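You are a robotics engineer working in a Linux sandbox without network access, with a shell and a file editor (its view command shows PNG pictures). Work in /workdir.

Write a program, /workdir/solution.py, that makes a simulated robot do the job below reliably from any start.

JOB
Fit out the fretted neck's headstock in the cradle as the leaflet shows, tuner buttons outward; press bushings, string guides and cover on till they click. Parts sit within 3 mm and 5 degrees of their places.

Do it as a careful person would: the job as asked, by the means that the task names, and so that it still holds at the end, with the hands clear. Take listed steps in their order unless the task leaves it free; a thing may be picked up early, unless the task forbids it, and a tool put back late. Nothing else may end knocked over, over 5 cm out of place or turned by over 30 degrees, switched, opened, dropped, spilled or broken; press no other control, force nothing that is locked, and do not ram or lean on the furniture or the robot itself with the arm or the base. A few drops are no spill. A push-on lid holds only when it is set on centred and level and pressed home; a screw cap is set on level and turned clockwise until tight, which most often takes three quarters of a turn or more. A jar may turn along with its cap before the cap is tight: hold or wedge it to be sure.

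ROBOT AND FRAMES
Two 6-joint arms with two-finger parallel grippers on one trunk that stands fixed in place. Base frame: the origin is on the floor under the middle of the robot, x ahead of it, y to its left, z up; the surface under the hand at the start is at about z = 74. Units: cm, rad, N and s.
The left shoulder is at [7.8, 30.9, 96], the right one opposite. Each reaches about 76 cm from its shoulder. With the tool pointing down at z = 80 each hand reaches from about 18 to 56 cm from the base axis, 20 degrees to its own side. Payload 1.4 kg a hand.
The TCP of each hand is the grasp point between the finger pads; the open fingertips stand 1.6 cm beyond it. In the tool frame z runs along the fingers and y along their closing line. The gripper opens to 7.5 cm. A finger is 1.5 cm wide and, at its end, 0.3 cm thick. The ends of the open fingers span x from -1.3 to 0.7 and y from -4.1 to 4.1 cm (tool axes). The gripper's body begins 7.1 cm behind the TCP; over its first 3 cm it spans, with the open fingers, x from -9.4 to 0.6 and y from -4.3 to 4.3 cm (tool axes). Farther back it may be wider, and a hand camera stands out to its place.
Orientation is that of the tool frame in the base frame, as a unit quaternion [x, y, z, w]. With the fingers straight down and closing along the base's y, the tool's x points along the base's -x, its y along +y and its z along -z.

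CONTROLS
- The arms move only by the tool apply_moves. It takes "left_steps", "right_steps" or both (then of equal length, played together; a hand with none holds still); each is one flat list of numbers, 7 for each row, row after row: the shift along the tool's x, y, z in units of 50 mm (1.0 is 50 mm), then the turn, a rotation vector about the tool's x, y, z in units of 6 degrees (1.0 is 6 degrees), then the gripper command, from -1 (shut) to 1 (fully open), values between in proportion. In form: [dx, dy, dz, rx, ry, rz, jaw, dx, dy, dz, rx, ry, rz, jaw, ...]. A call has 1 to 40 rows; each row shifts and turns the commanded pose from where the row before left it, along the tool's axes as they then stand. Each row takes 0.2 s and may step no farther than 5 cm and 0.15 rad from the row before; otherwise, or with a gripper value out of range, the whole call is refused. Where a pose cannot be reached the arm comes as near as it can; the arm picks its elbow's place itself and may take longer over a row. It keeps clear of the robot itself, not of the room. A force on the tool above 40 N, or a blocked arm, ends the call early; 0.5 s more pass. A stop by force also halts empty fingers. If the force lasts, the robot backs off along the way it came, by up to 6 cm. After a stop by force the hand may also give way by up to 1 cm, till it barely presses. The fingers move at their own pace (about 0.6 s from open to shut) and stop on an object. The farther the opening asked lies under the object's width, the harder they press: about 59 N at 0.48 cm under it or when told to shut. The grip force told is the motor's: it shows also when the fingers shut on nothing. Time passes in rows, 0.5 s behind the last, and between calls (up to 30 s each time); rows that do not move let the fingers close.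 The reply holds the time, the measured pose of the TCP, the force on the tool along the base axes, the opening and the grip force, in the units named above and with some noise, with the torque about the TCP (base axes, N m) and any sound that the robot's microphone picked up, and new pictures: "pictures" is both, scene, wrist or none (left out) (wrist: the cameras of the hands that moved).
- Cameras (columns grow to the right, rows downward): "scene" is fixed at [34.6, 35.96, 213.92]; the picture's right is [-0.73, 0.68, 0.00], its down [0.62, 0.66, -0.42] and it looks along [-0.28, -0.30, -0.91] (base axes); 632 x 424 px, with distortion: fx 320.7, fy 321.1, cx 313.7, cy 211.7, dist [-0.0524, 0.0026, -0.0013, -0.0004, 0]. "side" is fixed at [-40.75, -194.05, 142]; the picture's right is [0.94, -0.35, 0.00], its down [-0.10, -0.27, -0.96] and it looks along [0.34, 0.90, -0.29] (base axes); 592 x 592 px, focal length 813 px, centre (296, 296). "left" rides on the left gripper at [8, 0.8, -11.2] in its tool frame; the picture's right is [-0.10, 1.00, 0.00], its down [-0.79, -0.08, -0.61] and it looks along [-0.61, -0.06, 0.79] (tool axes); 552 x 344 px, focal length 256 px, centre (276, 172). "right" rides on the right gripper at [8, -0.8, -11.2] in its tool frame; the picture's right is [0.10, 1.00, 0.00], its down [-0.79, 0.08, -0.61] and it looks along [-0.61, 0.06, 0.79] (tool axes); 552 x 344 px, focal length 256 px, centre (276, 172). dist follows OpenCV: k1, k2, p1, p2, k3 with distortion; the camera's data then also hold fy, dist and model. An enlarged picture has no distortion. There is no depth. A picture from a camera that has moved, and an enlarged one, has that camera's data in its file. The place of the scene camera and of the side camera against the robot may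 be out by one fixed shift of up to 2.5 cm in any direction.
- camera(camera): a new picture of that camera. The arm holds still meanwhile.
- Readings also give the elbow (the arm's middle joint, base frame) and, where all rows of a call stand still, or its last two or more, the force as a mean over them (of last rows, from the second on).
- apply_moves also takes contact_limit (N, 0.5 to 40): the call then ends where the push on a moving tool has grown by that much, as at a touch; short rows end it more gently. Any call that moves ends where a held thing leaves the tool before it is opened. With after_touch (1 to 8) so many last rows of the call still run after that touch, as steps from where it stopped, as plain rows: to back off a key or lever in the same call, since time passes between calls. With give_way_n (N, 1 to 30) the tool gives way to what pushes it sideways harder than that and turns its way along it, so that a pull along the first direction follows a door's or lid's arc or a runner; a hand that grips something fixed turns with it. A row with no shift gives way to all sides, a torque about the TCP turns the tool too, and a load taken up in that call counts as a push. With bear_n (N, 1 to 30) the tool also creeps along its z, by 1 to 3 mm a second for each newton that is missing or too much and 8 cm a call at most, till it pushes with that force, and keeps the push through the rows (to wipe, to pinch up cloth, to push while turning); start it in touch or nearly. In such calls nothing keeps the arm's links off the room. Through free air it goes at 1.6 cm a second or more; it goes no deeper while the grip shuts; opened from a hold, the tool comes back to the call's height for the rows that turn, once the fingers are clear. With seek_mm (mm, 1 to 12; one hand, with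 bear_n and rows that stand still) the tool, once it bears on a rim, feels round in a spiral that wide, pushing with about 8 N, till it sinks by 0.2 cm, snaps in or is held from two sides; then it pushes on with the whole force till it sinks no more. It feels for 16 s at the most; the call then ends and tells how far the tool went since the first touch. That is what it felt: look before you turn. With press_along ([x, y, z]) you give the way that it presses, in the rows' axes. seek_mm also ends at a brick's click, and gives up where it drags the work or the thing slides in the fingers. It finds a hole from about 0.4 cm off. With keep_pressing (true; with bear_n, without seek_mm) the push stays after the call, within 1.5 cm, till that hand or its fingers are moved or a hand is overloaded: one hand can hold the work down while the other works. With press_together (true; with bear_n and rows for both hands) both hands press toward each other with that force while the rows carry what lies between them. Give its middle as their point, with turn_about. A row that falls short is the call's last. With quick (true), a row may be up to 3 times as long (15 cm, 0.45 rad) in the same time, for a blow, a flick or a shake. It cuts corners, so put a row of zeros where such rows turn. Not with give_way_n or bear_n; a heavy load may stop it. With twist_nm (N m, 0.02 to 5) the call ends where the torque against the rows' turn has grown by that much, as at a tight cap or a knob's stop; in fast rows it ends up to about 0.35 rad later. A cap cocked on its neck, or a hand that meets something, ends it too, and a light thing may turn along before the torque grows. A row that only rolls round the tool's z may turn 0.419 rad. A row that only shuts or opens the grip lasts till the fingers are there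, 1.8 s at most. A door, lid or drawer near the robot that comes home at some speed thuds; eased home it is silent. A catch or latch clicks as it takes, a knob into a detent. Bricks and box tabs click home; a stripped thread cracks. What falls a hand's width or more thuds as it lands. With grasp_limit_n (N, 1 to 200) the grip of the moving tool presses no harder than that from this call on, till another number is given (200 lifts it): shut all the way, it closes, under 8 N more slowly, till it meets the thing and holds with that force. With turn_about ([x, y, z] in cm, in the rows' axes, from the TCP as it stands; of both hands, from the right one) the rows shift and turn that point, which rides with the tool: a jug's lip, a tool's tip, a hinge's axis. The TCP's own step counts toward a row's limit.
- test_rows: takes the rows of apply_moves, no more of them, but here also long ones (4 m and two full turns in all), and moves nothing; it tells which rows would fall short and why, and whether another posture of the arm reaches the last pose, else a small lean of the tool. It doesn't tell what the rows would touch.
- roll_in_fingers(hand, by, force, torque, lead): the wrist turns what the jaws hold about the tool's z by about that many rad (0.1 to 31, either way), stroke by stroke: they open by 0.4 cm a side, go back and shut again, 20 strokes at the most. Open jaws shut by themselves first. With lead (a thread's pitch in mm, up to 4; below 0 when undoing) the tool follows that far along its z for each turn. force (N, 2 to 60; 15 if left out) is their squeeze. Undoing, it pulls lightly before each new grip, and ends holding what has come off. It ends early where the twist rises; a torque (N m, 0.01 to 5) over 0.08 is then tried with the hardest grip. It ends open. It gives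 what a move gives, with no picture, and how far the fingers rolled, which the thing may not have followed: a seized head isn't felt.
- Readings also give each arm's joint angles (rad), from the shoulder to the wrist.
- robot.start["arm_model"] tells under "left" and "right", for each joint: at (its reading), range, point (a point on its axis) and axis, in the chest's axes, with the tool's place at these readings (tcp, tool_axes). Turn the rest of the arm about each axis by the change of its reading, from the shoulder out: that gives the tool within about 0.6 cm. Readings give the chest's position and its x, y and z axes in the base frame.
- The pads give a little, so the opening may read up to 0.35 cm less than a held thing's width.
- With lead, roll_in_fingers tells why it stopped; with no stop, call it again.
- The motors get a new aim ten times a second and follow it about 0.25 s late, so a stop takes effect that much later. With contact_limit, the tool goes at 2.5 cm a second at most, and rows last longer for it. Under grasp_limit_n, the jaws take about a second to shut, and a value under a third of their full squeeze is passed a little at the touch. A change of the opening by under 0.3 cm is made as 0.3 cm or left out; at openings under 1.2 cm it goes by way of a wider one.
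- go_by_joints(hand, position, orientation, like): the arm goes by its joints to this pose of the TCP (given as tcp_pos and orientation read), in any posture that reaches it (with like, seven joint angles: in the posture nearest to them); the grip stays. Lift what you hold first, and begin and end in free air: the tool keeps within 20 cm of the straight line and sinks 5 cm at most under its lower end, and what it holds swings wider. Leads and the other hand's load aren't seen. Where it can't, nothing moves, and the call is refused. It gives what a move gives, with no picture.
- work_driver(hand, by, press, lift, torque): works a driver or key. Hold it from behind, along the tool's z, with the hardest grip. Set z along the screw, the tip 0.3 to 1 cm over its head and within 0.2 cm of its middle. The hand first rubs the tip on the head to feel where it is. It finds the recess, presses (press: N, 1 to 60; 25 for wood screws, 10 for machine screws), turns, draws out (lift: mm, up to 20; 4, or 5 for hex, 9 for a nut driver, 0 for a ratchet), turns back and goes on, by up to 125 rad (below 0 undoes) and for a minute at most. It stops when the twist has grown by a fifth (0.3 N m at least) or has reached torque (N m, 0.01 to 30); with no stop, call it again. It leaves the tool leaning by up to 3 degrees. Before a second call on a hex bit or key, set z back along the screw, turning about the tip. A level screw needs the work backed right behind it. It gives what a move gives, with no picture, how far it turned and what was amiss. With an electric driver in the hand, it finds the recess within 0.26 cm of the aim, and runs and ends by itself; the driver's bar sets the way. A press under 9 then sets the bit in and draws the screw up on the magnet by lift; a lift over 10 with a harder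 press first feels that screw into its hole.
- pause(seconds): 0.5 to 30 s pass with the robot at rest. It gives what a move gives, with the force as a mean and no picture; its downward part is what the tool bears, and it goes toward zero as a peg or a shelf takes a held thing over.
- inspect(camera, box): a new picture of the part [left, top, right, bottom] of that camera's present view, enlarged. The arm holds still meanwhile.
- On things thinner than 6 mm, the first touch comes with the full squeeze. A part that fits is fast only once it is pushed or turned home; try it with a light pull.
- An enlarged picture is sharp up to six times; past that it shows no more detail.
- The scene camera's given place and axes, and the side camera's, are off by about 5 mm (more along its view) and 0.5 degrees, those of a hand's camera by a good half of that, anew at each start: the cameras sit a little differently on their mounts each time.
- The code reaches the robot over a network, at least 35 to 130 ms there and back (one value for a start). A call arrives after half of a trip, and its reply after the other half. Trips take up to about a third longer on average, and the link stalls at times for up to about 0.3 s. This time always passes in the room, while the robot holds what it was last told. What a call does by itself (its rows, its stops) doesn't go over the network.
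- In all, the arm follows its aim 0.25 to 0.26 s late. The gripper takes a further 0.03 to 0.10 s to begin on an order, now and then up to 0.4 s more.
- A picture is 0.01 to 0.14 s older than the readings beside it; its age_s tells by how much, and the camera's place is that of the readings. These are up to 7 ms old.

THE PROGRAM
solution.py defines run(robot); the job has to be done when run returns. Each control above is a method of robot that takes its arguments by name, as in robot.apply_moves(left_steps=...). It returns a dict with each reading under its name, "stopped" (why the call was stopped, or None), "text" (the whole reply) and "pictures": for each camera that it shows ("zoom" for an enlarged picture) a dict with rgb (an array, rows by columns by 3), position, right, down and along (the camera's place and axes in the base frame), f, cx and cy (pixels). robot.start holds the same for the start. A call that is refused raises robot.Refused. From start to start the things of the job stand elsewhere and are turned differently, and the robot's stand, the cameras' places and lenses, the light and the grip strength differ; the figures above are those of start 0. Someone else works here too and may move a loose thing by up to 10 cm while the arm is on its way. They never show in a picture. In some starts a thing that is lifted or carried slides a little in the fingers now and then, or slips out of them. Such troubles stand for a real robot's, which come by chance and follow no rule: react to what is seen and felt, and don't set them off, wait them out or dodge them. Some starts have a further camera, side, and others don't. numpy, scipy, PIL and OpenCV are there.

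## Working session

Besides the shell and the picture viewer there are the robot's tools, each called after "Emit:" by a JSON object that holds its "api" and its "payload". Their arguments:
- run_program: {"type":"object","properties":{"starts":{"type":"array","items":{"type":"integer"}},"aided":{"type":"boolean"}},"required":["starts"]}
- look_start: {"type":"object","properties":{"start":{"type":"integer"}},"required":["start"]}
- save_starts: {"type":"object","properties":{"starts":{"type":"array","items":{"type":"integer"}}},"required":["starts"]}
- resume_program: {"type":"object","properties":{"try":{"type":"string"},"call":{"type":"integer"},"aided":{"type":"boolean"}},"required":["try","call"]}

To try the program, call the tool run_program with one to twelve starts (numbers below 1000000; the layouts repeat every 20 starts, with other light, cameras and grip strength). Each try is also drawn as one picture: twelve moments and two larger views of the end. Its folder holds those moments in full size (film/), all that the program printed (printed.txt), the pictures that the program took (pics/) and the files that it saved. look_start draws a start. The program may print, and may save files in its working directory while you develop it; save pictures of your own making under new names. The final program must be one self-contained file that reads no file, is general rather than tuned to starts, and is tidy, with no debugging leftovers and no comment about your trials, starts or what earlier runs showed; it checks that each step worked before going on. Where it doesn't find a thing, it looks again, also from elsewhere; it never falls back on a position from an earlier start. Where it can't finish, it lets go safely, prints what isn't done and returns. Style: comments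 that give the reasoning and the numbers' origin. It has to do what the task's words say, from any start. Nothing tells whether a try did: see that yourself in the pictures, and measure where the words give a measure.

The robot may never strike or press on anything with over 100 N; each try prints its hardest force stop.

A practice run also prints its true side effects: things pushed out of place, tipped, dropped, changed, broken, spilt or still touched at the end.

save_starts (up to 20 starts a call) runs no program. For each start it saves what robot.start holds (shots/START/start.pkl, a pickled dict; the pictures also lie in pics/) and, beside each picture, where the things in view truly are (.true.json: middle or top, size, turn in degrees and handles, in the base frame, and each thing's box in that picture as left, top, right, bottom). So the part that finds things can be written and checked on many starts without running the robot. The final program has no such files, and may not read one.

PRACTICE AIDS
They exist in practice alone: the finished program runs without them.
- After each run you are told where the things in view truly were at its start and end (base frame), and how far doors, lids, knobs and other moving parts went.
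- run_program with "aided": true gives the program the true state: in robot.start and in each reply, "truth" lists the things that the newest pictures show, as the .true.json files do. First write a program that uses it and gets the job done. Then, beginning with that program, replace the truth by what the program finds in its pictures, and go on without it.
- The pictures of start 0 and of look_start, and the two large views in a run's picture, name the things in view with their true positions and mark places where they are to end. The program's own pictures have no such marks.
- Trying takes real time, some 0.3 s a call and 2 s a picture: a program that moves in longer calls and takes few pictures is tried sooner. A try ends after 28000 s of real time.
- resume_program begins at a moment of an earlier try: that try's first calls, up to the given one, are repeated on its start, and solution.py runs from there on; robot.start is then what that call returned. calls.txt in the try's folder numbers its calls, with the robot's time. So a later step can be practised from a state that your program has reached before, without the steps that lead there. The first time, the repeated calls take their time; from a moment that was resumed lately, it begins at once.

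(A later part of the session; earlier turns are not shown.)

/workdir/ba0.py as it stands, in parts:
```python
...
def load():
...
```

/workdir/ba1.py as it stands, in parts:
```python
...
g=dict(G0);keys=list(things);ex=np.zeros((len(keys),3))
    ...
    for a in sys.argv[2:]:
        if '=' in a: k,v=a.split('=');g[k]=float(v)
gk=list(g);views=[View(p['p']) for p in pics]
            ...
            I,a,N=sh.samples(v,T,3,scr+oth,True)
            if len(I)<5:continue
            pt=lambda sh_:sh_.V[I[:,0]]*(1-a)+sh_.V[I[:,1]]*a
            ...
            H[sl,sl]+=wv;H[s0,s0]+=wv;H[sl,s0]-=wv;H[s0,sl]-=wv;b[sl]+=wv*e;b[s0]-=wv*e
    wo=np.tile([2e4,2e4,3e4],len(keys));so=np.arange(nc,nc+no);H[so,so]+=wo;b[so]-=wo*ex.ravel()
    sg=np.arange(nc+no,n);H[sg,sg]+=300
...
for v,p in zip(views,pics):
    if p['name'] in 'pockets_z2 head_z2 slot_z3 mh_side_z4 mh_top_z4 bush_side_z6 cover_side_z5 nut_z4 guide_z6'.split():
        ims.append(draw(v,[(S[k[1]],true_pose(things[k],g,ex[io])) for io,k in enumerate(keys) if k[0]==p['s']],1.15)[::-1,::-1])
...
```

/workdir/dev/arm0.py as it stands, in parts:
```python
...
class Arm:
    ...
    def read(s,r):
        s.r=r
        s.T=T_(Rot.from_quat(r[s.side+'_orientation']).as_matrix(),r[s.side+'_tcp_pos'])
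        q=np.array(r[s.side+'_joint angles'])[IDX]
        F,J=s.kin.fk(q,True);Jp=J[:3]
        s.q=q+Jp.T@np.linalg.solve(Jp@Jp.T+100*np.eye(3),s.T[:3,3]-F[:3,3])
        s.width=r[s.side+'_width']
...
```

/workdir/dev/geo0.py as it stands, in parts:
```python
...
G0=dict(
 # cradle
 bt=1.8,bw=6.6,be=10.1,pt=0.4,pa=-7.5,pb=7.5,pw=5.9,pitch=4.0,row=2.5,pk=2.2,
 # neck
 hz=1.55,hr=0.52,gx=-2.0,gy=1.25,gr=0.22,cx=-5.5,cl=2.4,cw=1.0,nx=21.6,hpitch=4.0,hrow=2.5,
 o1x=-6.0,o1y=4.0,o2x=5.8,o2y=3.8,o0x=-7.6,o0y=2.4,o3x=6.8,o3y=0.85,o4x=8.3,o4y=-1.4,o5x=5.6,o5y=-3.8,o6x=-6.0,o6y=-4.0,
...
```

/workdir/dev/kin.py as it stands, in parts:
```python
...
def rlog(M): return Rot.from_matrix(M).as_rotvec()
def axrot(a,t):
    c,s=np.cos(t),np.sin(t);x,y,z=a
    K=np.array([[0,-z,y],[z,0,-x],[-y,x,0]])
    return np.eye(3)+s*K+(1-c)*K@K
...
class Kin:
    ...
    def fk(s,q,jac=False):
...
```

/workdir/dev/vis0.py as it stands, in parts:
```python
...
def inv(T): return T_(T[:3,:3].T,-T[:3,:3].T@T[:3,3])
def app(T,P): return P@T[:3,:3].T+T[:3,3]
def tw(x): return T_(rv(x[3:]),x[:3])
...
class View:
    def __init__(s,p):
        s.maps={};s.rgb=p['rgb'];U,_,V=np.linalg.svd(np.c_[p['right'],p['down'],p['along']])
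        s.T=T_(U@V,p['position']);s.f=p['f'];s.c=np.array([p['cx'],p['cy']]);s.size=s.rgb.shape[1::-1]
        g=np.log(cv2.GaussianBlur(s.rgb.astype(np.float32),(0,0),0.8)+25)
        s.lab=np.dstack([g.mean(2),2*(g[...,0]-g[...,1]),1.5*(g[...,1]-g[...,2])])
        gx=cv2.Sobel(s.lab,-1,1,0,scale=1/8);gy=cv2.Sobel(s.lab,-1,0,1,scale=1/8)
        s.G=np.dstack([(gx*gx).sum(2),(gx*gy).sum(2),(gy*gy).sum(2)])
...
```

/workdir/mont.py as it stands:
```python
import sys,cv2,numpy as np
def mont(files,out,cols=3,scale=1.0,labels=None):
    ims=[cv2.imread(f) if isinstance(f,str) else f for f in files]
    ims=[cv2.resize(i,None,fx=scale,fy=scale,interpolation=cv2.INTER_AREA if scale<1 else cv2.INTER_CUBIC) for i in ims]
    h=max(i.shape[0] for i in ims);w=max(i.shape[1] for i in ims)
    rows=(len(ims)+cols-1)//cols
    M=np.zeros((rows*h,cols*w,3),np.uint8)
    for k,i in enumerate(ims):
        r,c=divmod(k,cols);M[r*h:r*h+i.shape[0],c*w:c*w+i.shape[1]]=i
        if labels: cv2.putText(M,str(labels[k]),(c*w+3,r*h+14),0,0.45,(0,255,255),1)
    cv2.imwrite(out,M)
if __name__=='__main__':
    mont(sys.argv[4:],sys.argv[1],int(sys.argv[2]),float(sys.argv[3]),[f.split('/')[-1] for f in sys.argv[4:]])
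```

View /workdir/v/a.png

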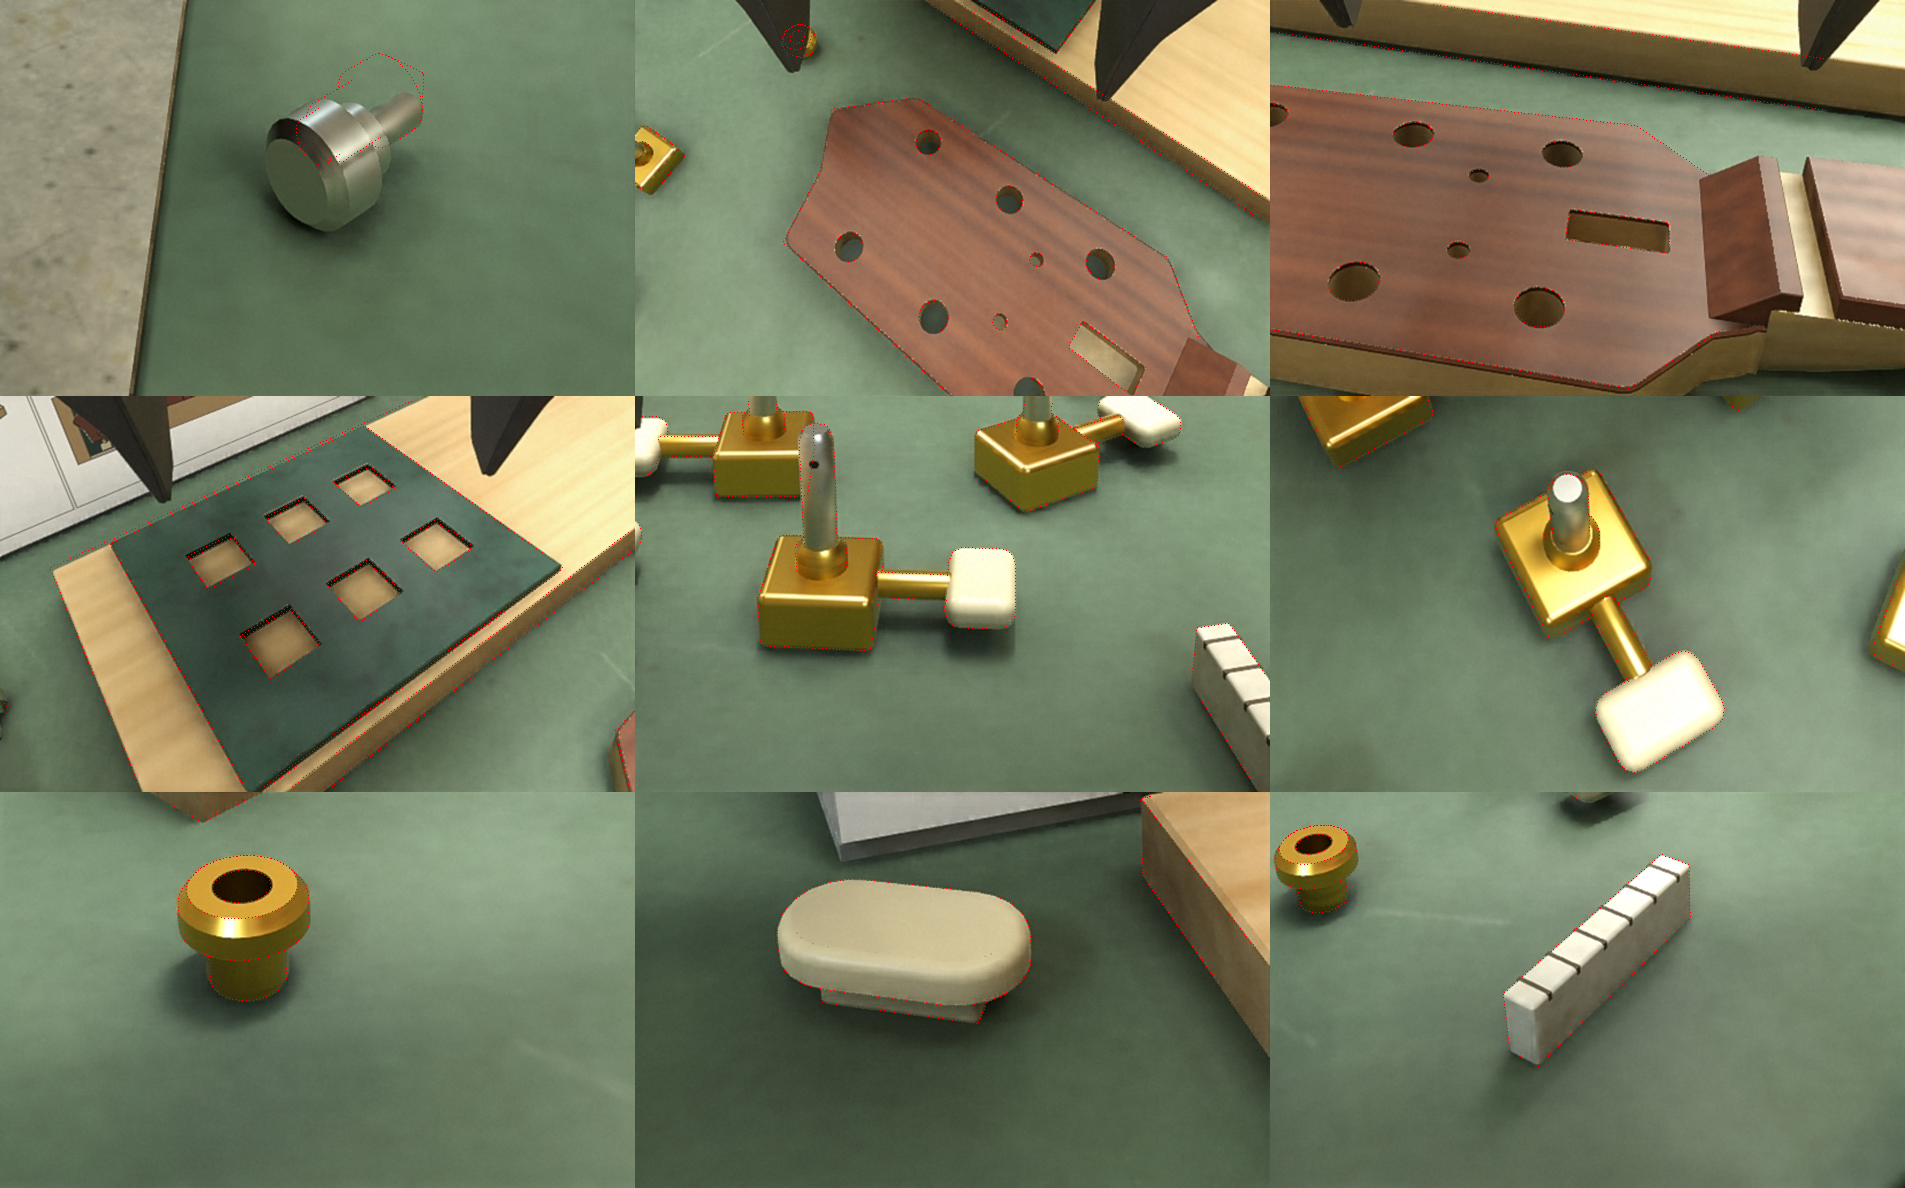

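```bash
cd /workdir; python3 - <<'E'
s=open('dev/vis0.py').read()
a=s.index("        g=np.log(");b=s.index("        s.G=")
s=s[:a]+"""        g=cv2.GaussianBlur(s.rgb.astype(np.float32),(0,0),0.8);L=g.mean(2)
        s.lab=np.dstack([L,2*(g[...,0]-g[...,1]),1.5*(g[...,1]-g[...,2])]);k=1/(cv2.GaussianBlur(L,(0,0),6)+25)[...,None]
        gx=cv2.Sobel(s.lab,-1,1,0,scale=1/8)*k;gy=cv2.Sobel(s.lab,-1,0,1,scale=1/8)*k
"""+s[b:]
open('dev/vis0.py','w').write(s)
s=open('dev/geo0.py').read().replace('GY=0','GY=np.pi');open('dev/geo0.py','w').write(s)
s=open('ba1.py').read()
s=s.replace("if len(I)<5:continue","if len(I)<5 or (nm=='string guide' and (p['s']!=0 or t['tilt']!=90)):continue").replace("wo=np.tile([2e4,2e4,3e4],len(keys))","wo=np.concatenate([[2e4,2e4,3e4] if k[1]!='string guide' else [1e3,1e3,1e2] for k in keys])")
s=s.replace("        if '=' in a:","        if a=='q':\n            for k in g:\n                if k[0]=='q':g[k]=G0[k]\n            for io,k in enumerate(keys):\n                if k[1]=='string guide':ex[io]=0\n        if '=' in a:")
s=s.replace("'pockets_z2 head_z2 slot_z3 mh_side_z4 mh_top_z4 bush_side_z6 cover_side_z5 nut_z4 guide_z6'","'guide_z6 bush_side_z6'")
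open('ba1.py','w').write(s)
E
python3 ba1.py "(5,4,4,3,3,2,2,2,1.5,1.5,1.5,1.5)" q nr=0.04 pt=0.3 hz=1.4 bt=1.8
cat > em.py <<'E'
from ba0 import *
from scipy.optimize import least_squares
np.set_printoptions(precision=2,suppress=True,linewidth=200)
pics,things,am=load();g,ex,cams=pickle.load(open('ba1.pkl','rb'))
def grav(K,q):
    # torque per joint of unit masses at elbow, wrist, hand
    T,J=K.fk(q,True);A=J[3:].T
    R=np.eye(3);p=np.zeros(3);P=[]
    for i in range(6):
        P.append(R@K.pt[i]+p);Ri=axrot(K.ax[i],q[i]-K.at[i]);p=R@(K.pt[i]-Ri@K.pt[i])+p;R=R@Ri
    P=np.array(P);hand=app(T,np.array([-4.,0,-11]))
    M=[(1,(P[1]+P[2])/2,1.5),(2,(P[2]+P[3])/2,1.0),(3,(P[3]+P[4])/2,0.45),(4,P[5],0.4),(5,hand,0.7)]
    return np.array([sum(m*A[i]@np.cross(c-P[i],[0,0,-0.0981]) for j,c,m in M if j>=i) for i in range(6)])
if __name__=='__main__':
  for s in(0,3):
    for h in('left','right'):
        K=Kin(am[s][h],np.array([0,0,96.]));D=[p for p in pics if p['s']==s and p['h']==h and p['name'][1:].isdigit()]
        mounts=[inv(p['T'])@View(p['p']).T for p in D];M=mounts[0]
        tau=np.array([grav(K,p['q']) for p in D]);fr=np.array([np.clip((p['qc']-p['q'])/np.array([6,26,15,17,17,14])*1000,-1,1) for p in D])
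        print('==',s,h,'mount',M[:3,3],np.std([m[:3,3] for m in mounts],0).max(),'tau',tau.mean(0),tau.std(0))
        for mode in('off','off+el','off+el+bl','off+el+fr','off+el+base'):
            def res(x):
                out=[]
                for p,t,f in zip(D,tau,fr):
                    dq=x[:6]+('el' in mode)*x[12:18]*(t-tau.mean(0))+('bl' in mode)*x[18:24]*np.tanh(t/0.05)+('fr' in mode)*x[18:24]*f
                    C=K.fk(p['q']+np.radians(dq))@M@tw(np.r_[x[6:9],np.radians(x[9:12])])
                    if 'base' in mode:C=tw(np.r_[x[18:21],np.radians(x[21:24])])@C
                    E=inv(C)@cams[p['name']];out+=list(app(E,np.array([0,-4,20.]))-[0,-4,20])+list(np.degrees(rlog(E[:3,:3]))*0.3)
                return np.r_[out,x[:6]*0.02,x[6:12]*0.2,x[12:]*0.03]
            r=least_squares(res,np.zeros(24),loss='soft_l1',f_scale=0.1);e=r.fun[:6*len(D)].reshape(-1,6)/[1,1,1,.3,.3,.3]
            print(mode.ljust(11),'rms',np.sqrt((e**2).mean(0)),'off',r.x[:6],'mnt',r.x[6:12],'el',r.x[12:18],r.x[18:] if mode.count('+')>1 else '')
E
python3 em.py
```

```text
5 0.979 0.840; 4 0.750 0.838; 4 0.741 0.839; 3 0.659 0.800; 3 0.658 0.799; 2 0.566 0.725; 2 0.564 0.725; 2 0.564 0.725; 1.5 0.504 0.661; 1.5 0.503 0.661; 1.5 0.502 0.661; 1.5 0.501 0.662; 
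bt=1.831 bw=6.626 be=9.726 pt=0.142 pa=-6.868 pb=7.235 pw=6.243 pitch=3.824 row=2.378 pk=2.052 hz=1.235 hr=0.507 gx=-1.905 gy=1.204 gr=0.242 cx=-5.307 cl=2.310 cw=0.970 nx=22.160 hpitch=3.807 hrow=2.407 o1x=-5.654 o1y=3.973 o2x=5.893 o2y=3.710 o0x=-7.511 o0y=2.305 o3x=6.527 o3y=1.001 o4x=7.876 o4y=-1.208 o5x=5.317 o5y=-3.673 o6x=-5.662 o6y=-3.971 mb=0.955 mby=0.961 mh=1.014 mr=0.059 mc=0.449 mch=1.416 mp=0.295 mph=3.489 mpt=0.211 mtop=3.747 ms=0.213 msz=0.678 bx=0.898 by0=2.209 by1=3.391 bz0=0.419 bz1=1.035 br=0.266 us=0.442 ush=0.744 uf=0.731 ufh=1.046 ut=0.623 uth=1.209 ub=0.328 qp=0.037 qph=0.177 qs=0.254 qsh=1.025 qf=0.447 qfh=1.209 qt=0.207 qth=1.501 vl=1.692 vw=0.952 vz0=0.681 vz1=1.175 vr=0.163 vtl=1.078 vtw=0.363 vc=0.905 nl=2.118 nw=0.270 nh=1.097 nr=-0.011 kt=1.299 kw=5.188 kl=7.844
== 0 left mount [  8.02   0.8  -11.08] 0.0354213484100058 tau [0.   6.95 4.95 0.14 0.01 0.  ] [0.   1.8  0.18 0.19 0.09 0.  ]
off         rms [0.19 0.22 0.12 0.23 0.23 0.18] off [ 0.4   1.3  -1.43  2.09  2.74  1.46] mnt [ 0.26 -0.16  0.78  0.3   0.24  0.09] el [0. 0. 0. 0. 0. 0.] 
off+el      rms [0.14 0.11 0.1  0.22 0.25 0.2 ] off [ 0.44  1.45 -1.55  2.06  2.84  1.52] mnt [ 0.28 -0.14  0.77  0.37  0.11  0.  ] el [ 0.   -0.16  0.57  0.32 -1.37 -0.03] 
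off+el+bl   rms [0.14 0.11 0.1  0.22 0.25 0.2 ] off [ 0.44  1.   -1.09  2.07  2.85  1.52] mnt [ 0.28 -0.15  0.78  0.4   0.11 -0.  ] el [-0.   -0.16  0.54  0.25 -2.34 -0.02] [ 0.    0.44 -0.48  0.04  0.11 -0.47]
off+el+fr   rms [0.11 0.11 0.1  0.23 0.22 0.15] off [ 0.46  1.62 -1.67  2.05  2.86  1.53] mnt [ 0.28 -0.17  0.71  0.33  0.11 -0.  ] el [ 0.   -0.15  0.56  0.18 -1.3  -0.03] [-0.23 -0.05  0.01 -0.02 -0.05 -0.01]
off+el+base rms [0.07 0.07 0.05 0.17 0.18 0.18] off [-0.16  0.4   0.15  2.23  2.35  1.79] mnt [ 0.19 -0.14  0.57  0.25  0.13  0.03] el [ 0.    0.02 -0.06  0.96  1.08 -0.04] [ 1.98  0.04 -0.52  0.1  -0.88 -0.83]
== 0 right mount [  7.91  -0.79 -11.09] 0.08100158354939668 tau [ 0.   11.55  5.24  0.24 -0.04  0.  ] [0.   1.15 0.16 0.21 0.1  0.  ]
off         rms [0.27 0.28 0.08 0.57 0.48 0.29] off [-0.69  1.32 -0.8   1.42  1.   -2.63] mnt [ 0.33  0.4  -0.21  0.35  0.23  0.06] el [0. 0. 0. 0. 0. 0.] 
off+el      rms [0.24 0.26 0.07 0.55 0.46 0.26] off [-0.66  1.25 -1.46  2.18  0.88 -2.64] mnt [ 0.31  0.13  0.03  0.28  0.1  -0.02] el [-0.    0.05  0.37  0.95 -0.22 -0.03] 
off+el+bl   rms [0.24 0.25 0.08 0.52 0.47 0.26] off [-0.64  0.89 -1.08  2.38  0.96 -2.62] mnt [0.3  0.12 0.05 0.23 0.15 0.01] el [-0.    0.05  0.32  1.15 -1.13 -0.03] [ 0.    0.39 -0.48 -0.12  0.26 -0.53]
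off+el+fr   rms [0.18 0.28 0.07 0.57 0.34 0.3 ] off [-0.56  1.64 -1.94  2.47  0.92 -2.6 ] mnt [ 0.23  0.14 -0.05 -0.02  0.16  0.03] el [-0.    0.02  0.13  1.15 -0.61  0.  ] [-0.22 -0.1  -0.09 -0.05 -0.35  0.05]
off+el+base rms [0.19 0.27 0.05 0.45 0.38 0.24] off [-0.78 -0.63  0.11  3.96  0.62 -1.99] mnt [ 0.31  0.01  0.01  0.19  0.02 -0.08] el [ 0.    0.26 -0.23  1.41  2.09 -0.03] [ 2.02  2.19 -1.27  0.98 -0.84  0.77]
== 3 left mount [  7.92   0.75 -11.1 ] 0.0630547163496671 tau [0.   8.55 5.07 0.19 0.01 0.  ] [0.   2.16 0.18 0.22 0.08 0.  ]
off         rms [0.12 0.13 0.1  0.2  0.18 0.29] off [ 0.6  -0.9   1.37 -1.96 -0.17 -4.22] mnt [-0.17  0.04 -0.29 -0.02  0.11  0.18] el [0. 0. 0. 0. 0. 0.] 
off+el      rms [0.11 0.1  0.09 0.17 0.22 0.3 ] off [ 0.55 -1.19  1.12 -1.45 -0.22 -4.28] mnt [-0.18 -0.12 -0.09 -0.05  0.14  0.21] el [-0.    0.09 -0.09  0.74  1.46 -0.  ] 
off+el+bl   rms [0.1  0.1  0.09 0.16 0.22 0.31] off [ 0.56 -0.83  0.78 -1.51 -0.23 -4.28] mnt [-0.18 -0.12 -0.09 -0.03  0.14  0.21] el [ 0.    0.09 -0.12  0.59 -0.21  0.  ] [ 0.   -0.37  0.35  0.07  0.21  0.03]
off+el+fr   rms [0.07 0.07 0.07 0.19 0.19 0.27] off [ 0.55 -1.13  1.15 -1.49 -0.24 -4.24] mnt [-0.18 -0.11 -0.11 -0.11  0.15  0.21] el [ 0.    0.1   0.05  0.67  0.76 -0.01] [-0.2  -0.13 -0.06 -0.02 -0.18  0.12]
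off+el+base rms [0.07 0.07 0.05 0.15 0.18 0.2 ] off [-0.68  0.36  0.01 -0.91 -0.61 -5.05] mnt [-0.05 -0.01 -0.16  0.04 -0.1  -0.02] el [ 0.    0.07 -0.27  0.72  1.07 -0.01] [ 1.32 -0.27 -0.49  0.06 -1.23 -0.37]
== 3 right mount [  7.89  -0.89 -11.09] 0.10606574294584489 tau [ 0.   11.42  5.37  0.38 -0.08 -0.  ] [0.   1.67 0.18 0.25 0.1  0.  ]
off         rms [0.13 0.19 0.13 0.28 0.17 0.4 ] off [-0.78 -0.6   1.3  -1.01 -2.34 -0.51] mnt [ 0.05 -0.28  0.18 -0.24 -0.11 -0.11] el [0. 0. 0. 0. 0. 0.] 
off+el      rms [0.12 0.09 0.11 0.27 0.18 0.38] off [-0.73 -0.93  1.29 -0.64 -2.31 -0.46] mnt [ 0.06 -0.39  0.4  -0.32 -0.09 -0.09] el [ 0.    0.15 -0.12  0.56  1.89 -0.  ] 
off+el+bl   rms [0.11 0.1  0.11 0.22 0.19 0.37] off [-0.7  -0.68  0.91 -0.57 -2.12 -0.42] mnt [ 0.06 -0.4   0.47 -0.42 -0.08 -0.08] el [ 0.    0.15 -0.21  0.74  0.61  0.  ] [-0.   -0.3   0.4   0.04  0.39  0.02]
off+el+fr   rms [0.07 0.08 0.06 0.28 0.12 0.23] off [-0.59 -0.82  1.26 -0.71 -2.11 -0.43] mnt [ 0.02 -0.36  0.32 -0.3   0.01 -0.01] el [ 0.    0.14 -0.15  0.58  1.31  0.  ] [-0.22 -0.1  -0.03  0.08 -0.22  0.18]
off+el+base rms [0.12 0.04 0.08 0.21 0.22 0.19] off [-0.94  1.1  -0.24 -0.94 -2.79 -0.48] mnt [ 0.08 -0.    0.28  0.09 -0.08 -0.09] el [-0.    0.04  0.42  0.22  0.49  0.  ] [ 1.01 -0.32  0.01  0.11 -0.91  0.06]
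```

```bash
cd /workdir && ls -la . dev runs && cat dev/kin.py dev/arm0.py
```

```text
.:
total 116
drwxr-xr-x  8 agent agent  4096 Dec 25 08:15 .
drwxr-xr-x 22 root  root   4096 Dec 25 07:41 ..
-rw-r--r--  1 agent agent   715 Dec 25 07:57 an.py
-rw-r--r--  1 agent agent  1308 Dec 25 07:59 an2.py
-rw-r--r--  1 agent agent  2832 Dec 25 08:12 ba0.py
-rw-r--r--  1 agent agent 19657 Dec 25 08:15 ba1.pkl
-rw-r--r--  1 agent agent  3807 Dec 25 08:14 ba1.py
-rw-r--r--  1 agent agent  2379 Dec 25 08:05 body.py
-rw-r--r--  1 agent agent 15486 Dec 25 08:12 cams0.pkl
drwxr-xr-x  2 agent agent  4096 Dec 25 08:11 dev
-rw-r--r--  1 agent agent  2160 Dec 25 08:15 em.py
-rw-r--r--  1 agent agent   888 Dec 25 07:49 lay.py
-rw-r--r--  1 agent agent   753 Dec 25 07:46 mont.py
drwxr-xr-x  2 agent agent  4096 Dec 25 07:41 pics
-rw-r--r--  1 agent agent   783 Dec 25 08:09 rect.py
drwxr-xr-x 11 agent agent  4096 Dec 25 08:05 runs
drwxr-xr-x 22 agent agent  4096 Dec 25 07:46 shots
-rw-r--r--  1 agent agent  6145 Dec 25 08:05 solution.py
drwxr-xr-x  3 agent agent  4096 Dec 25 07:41 start0
drwxr-xr-x  2 agent agent  4096 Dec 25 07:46 v

dev:
total 32
drwxr-xr-x 2 agent agent 4096 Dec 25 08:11 .
drwxr-xr-x 8 agent agent 4096 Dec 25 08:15 ..
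-rw-r--r-- 1 agent agent 2355 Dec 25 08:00 arm0.py
-rw-r--r-- 1 agent agent 4140 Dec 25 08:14 geo0.py
-rw-r--r-- 1 agent agent 1411 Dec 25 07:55 kin.py
-rw-r--r-- 1 agent agent 5756 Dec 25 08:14 vis0.py

runs:
total 44
drwxr-xr-x 11 agent agent 4096 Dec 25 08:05 .
drwxr-xr-x  8 agent agent 4096 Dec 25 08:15 ..
drwxr-xr-x  4 agent agent 4096 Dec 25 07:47 002_start0
drwxr-xr-x  4 agent agent 4096 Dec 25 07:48 003_start0
drwxr-xr-x  4 agent agent 4096 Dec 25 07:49 004_start0
drwxr-xr-x  4 agent agent 4096 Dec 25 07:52 005_start0
drwxr-xr-x  4 agent agent 4096 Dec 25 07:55 006_start0
drwxr-xr-x  4 agent agent 4096 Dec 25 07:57 007_start0
drwxr-xr-x  4 agent agent 4096 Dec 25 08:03 008_start0
drwxr-xr-x  4 agent agent 4096 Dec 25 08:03 008_start3
drwxr-xr-x  4 agent agent 4096 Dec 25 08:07 009_start0
import numpy as np
from scipy.spatial.transform import Rotation as Rot
def rv(v): return Rot.from_rotvec(v).as_matrix()
def rlog(M): return Rot.from_matrix(M).as_rotvec()
def axrot(a,t):
    c,s=np.cos(t),np.sin(t);x,y,z=a
    K=np.array([[0,-z,y],[z,0,-x],[-y,x,0]])
    return np.eye(3)+s*K+(1-c)*K@K
def T_(R,p):
    T=np.eye(4);T[:3,:3]=R;T[:3,3]=p;return T
IDX=[0,1,3,4,5,6]
class Kin:
    def __init__(s,m,chest):
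        s.at=np.array(m['at'])[IDX];s.rng=np.array(m['range'])[IDX]
        s.pt=np.array(m['point'])[IDX]+chest;a=np.array(m['axis'])[IDX];s.ax=a/np.linalg.norm(a,axis=1)[:,None]
        U,_,V=np.linalg.svd(np.array(m['tool_axes']).T)
        s.T0=T_(U@V,np.array(m['tcp'])+chest)
    def fk(s,q,jac=False):
        R=np.eye(3);p=np.zeros(3);A=[];P=[]
        for i in range(6):
            A.append(R@s.ax[i]);P.append(R@s.pt[i]+p)
            Ri=axrot(s.ax[i],q[i]-s.at[i]);p=R@(s.pt[i]-Ri@s.pt[i])+p;R=R@Ri
        T=T_(R,p)@s.T0
        if not jac: return T
        A=np.array(A);P=np.array(P)
        return T,np.vstack([np.cross(A,T[:3,3]-P).T,A.T])
    def ik(s,T,q):
        q=np.array(q,float)
        for i in range(60):
            F,J=s.fk(q,True);e=np.r_[T[:3,3]-F[:3,3],20*rlog(T[:3,:3]@F[:3,:3].T)];J[3:]*=20
            if np.abs(e).max()<1e-4:break
            d=np.linalg.solve(J.T@J+1e-2*np.eye(6),J.T@e);q=q+d*min(1,0.4/np.abs(d).max())
        return q,np.abs(e).max()
DOWN=np.diag([-1.,1,-1])
def tool(p,yaw=0,pitch=0,side=0):
    r=np.radians
    return T_(axrot([0,0,1],r(yaw))@axrot([0,1,0],-r(pitch))@axrot([1,0,0],r(side))@DOWN,p)
class Arm:
    def __init__(s,robot,side):
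        s.robot=robot;s.side=side;st=robot.start
        s.kin=Kin(st['arm_model'][side],np.array([0,0,96.]))
        s.read(st);s.C=s.T.copy();s.qc=s.kin.ik(s.C,s.q)[0];s.jaw=1.
        s.hi=np.array([6,26,15,17,17,14])/1000.;s.lo=-s.hi.copy()
    def read(s,r):
        s.r=r
        s.T=T_(Rot.from_quat(r[s.side+'_orientation']).as_matrix(),r[s.side+'_tcp_pos'])
        q=np.array(r[s.side+'_joint angles'])[IDX]
        F,J=s.kin.fk(q,True);Jp=J[:3]
        s.q=q+Jp.T@np.linalg.solve(Jp@Jp.T+100*np.eye(3),s.T[:3,3]-F[:3,3])
        s.width=r[s.side+'_width']
    def rows(s,qs,jaw):
        out=[];C=s.C
        for q in qs:
            T=s.kin.fk(q);D=np.linalg.inv(C)@T
            out+=list(D[:3,3]/5)+list(np.degrees(rlog(D[:3,:3]))/6)+[jaw];C=T
        return [float(x) for x in out],C
    def dense(s,qs,step=4.5):
        out=[];q0=s.qc
        for q in qs:
            n=1
            while True:
                P=[q0+(q-q0)*i/n for i in range(n+1)];Ts=[s.kin.fk(x) for x in P]
                if all(np.linalg.norm(a[:3,3]-b[:3,3])<step and np.linalg.norm(rlog(a[:3,:3].T@b[:3,:3]))<0.14 for a,b in zip(Ts,Ts[1:])):break
                n+=1
            out+=P[1:];q0=q
        return out
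    def send(s,qs,jaw=None,**k):
        if jaw is not None:s.jaw=jaw
        qs=s.dense(qs)
        for i in range(0,len(qs),40):
            rows,C=s.rows(qs[i:i+40],s.jaw)
            r=s.robot.apply_moves(**{s.side+'_steps':rows},pictures='none',**k)
            s.C=C;s.qc=qs[i:i+40][-1];s.read(r)
            if r['stopped']: print('STOPPED',r['stopped']);break
        return r
    def solve(s,T):
        for seed in (s.q,np.array([0,0.5,1.5,1,1.57,0])):
            q,e=s.kin.ik(T,seed)
            if e<0.01 and np.all(q>s.kin.rng[:,0]+0.06) and np.all(q<s.kin.rng[:,1]-0.06): return q
    def go(s,T):
        q=s.solve(T)
        if q is None: return False
        rows,_=s.rows(s.dense([q])[:40],s.jaw)
        t=s.robot.test_rows(**{s.side+'_steps':rows})
        if 'fall short' in t['text'] and 'row' in t['text'].split('fall short')[1][:12]: print('short',t['text'][:200]);return False
        s.send([q,q]);return True
```

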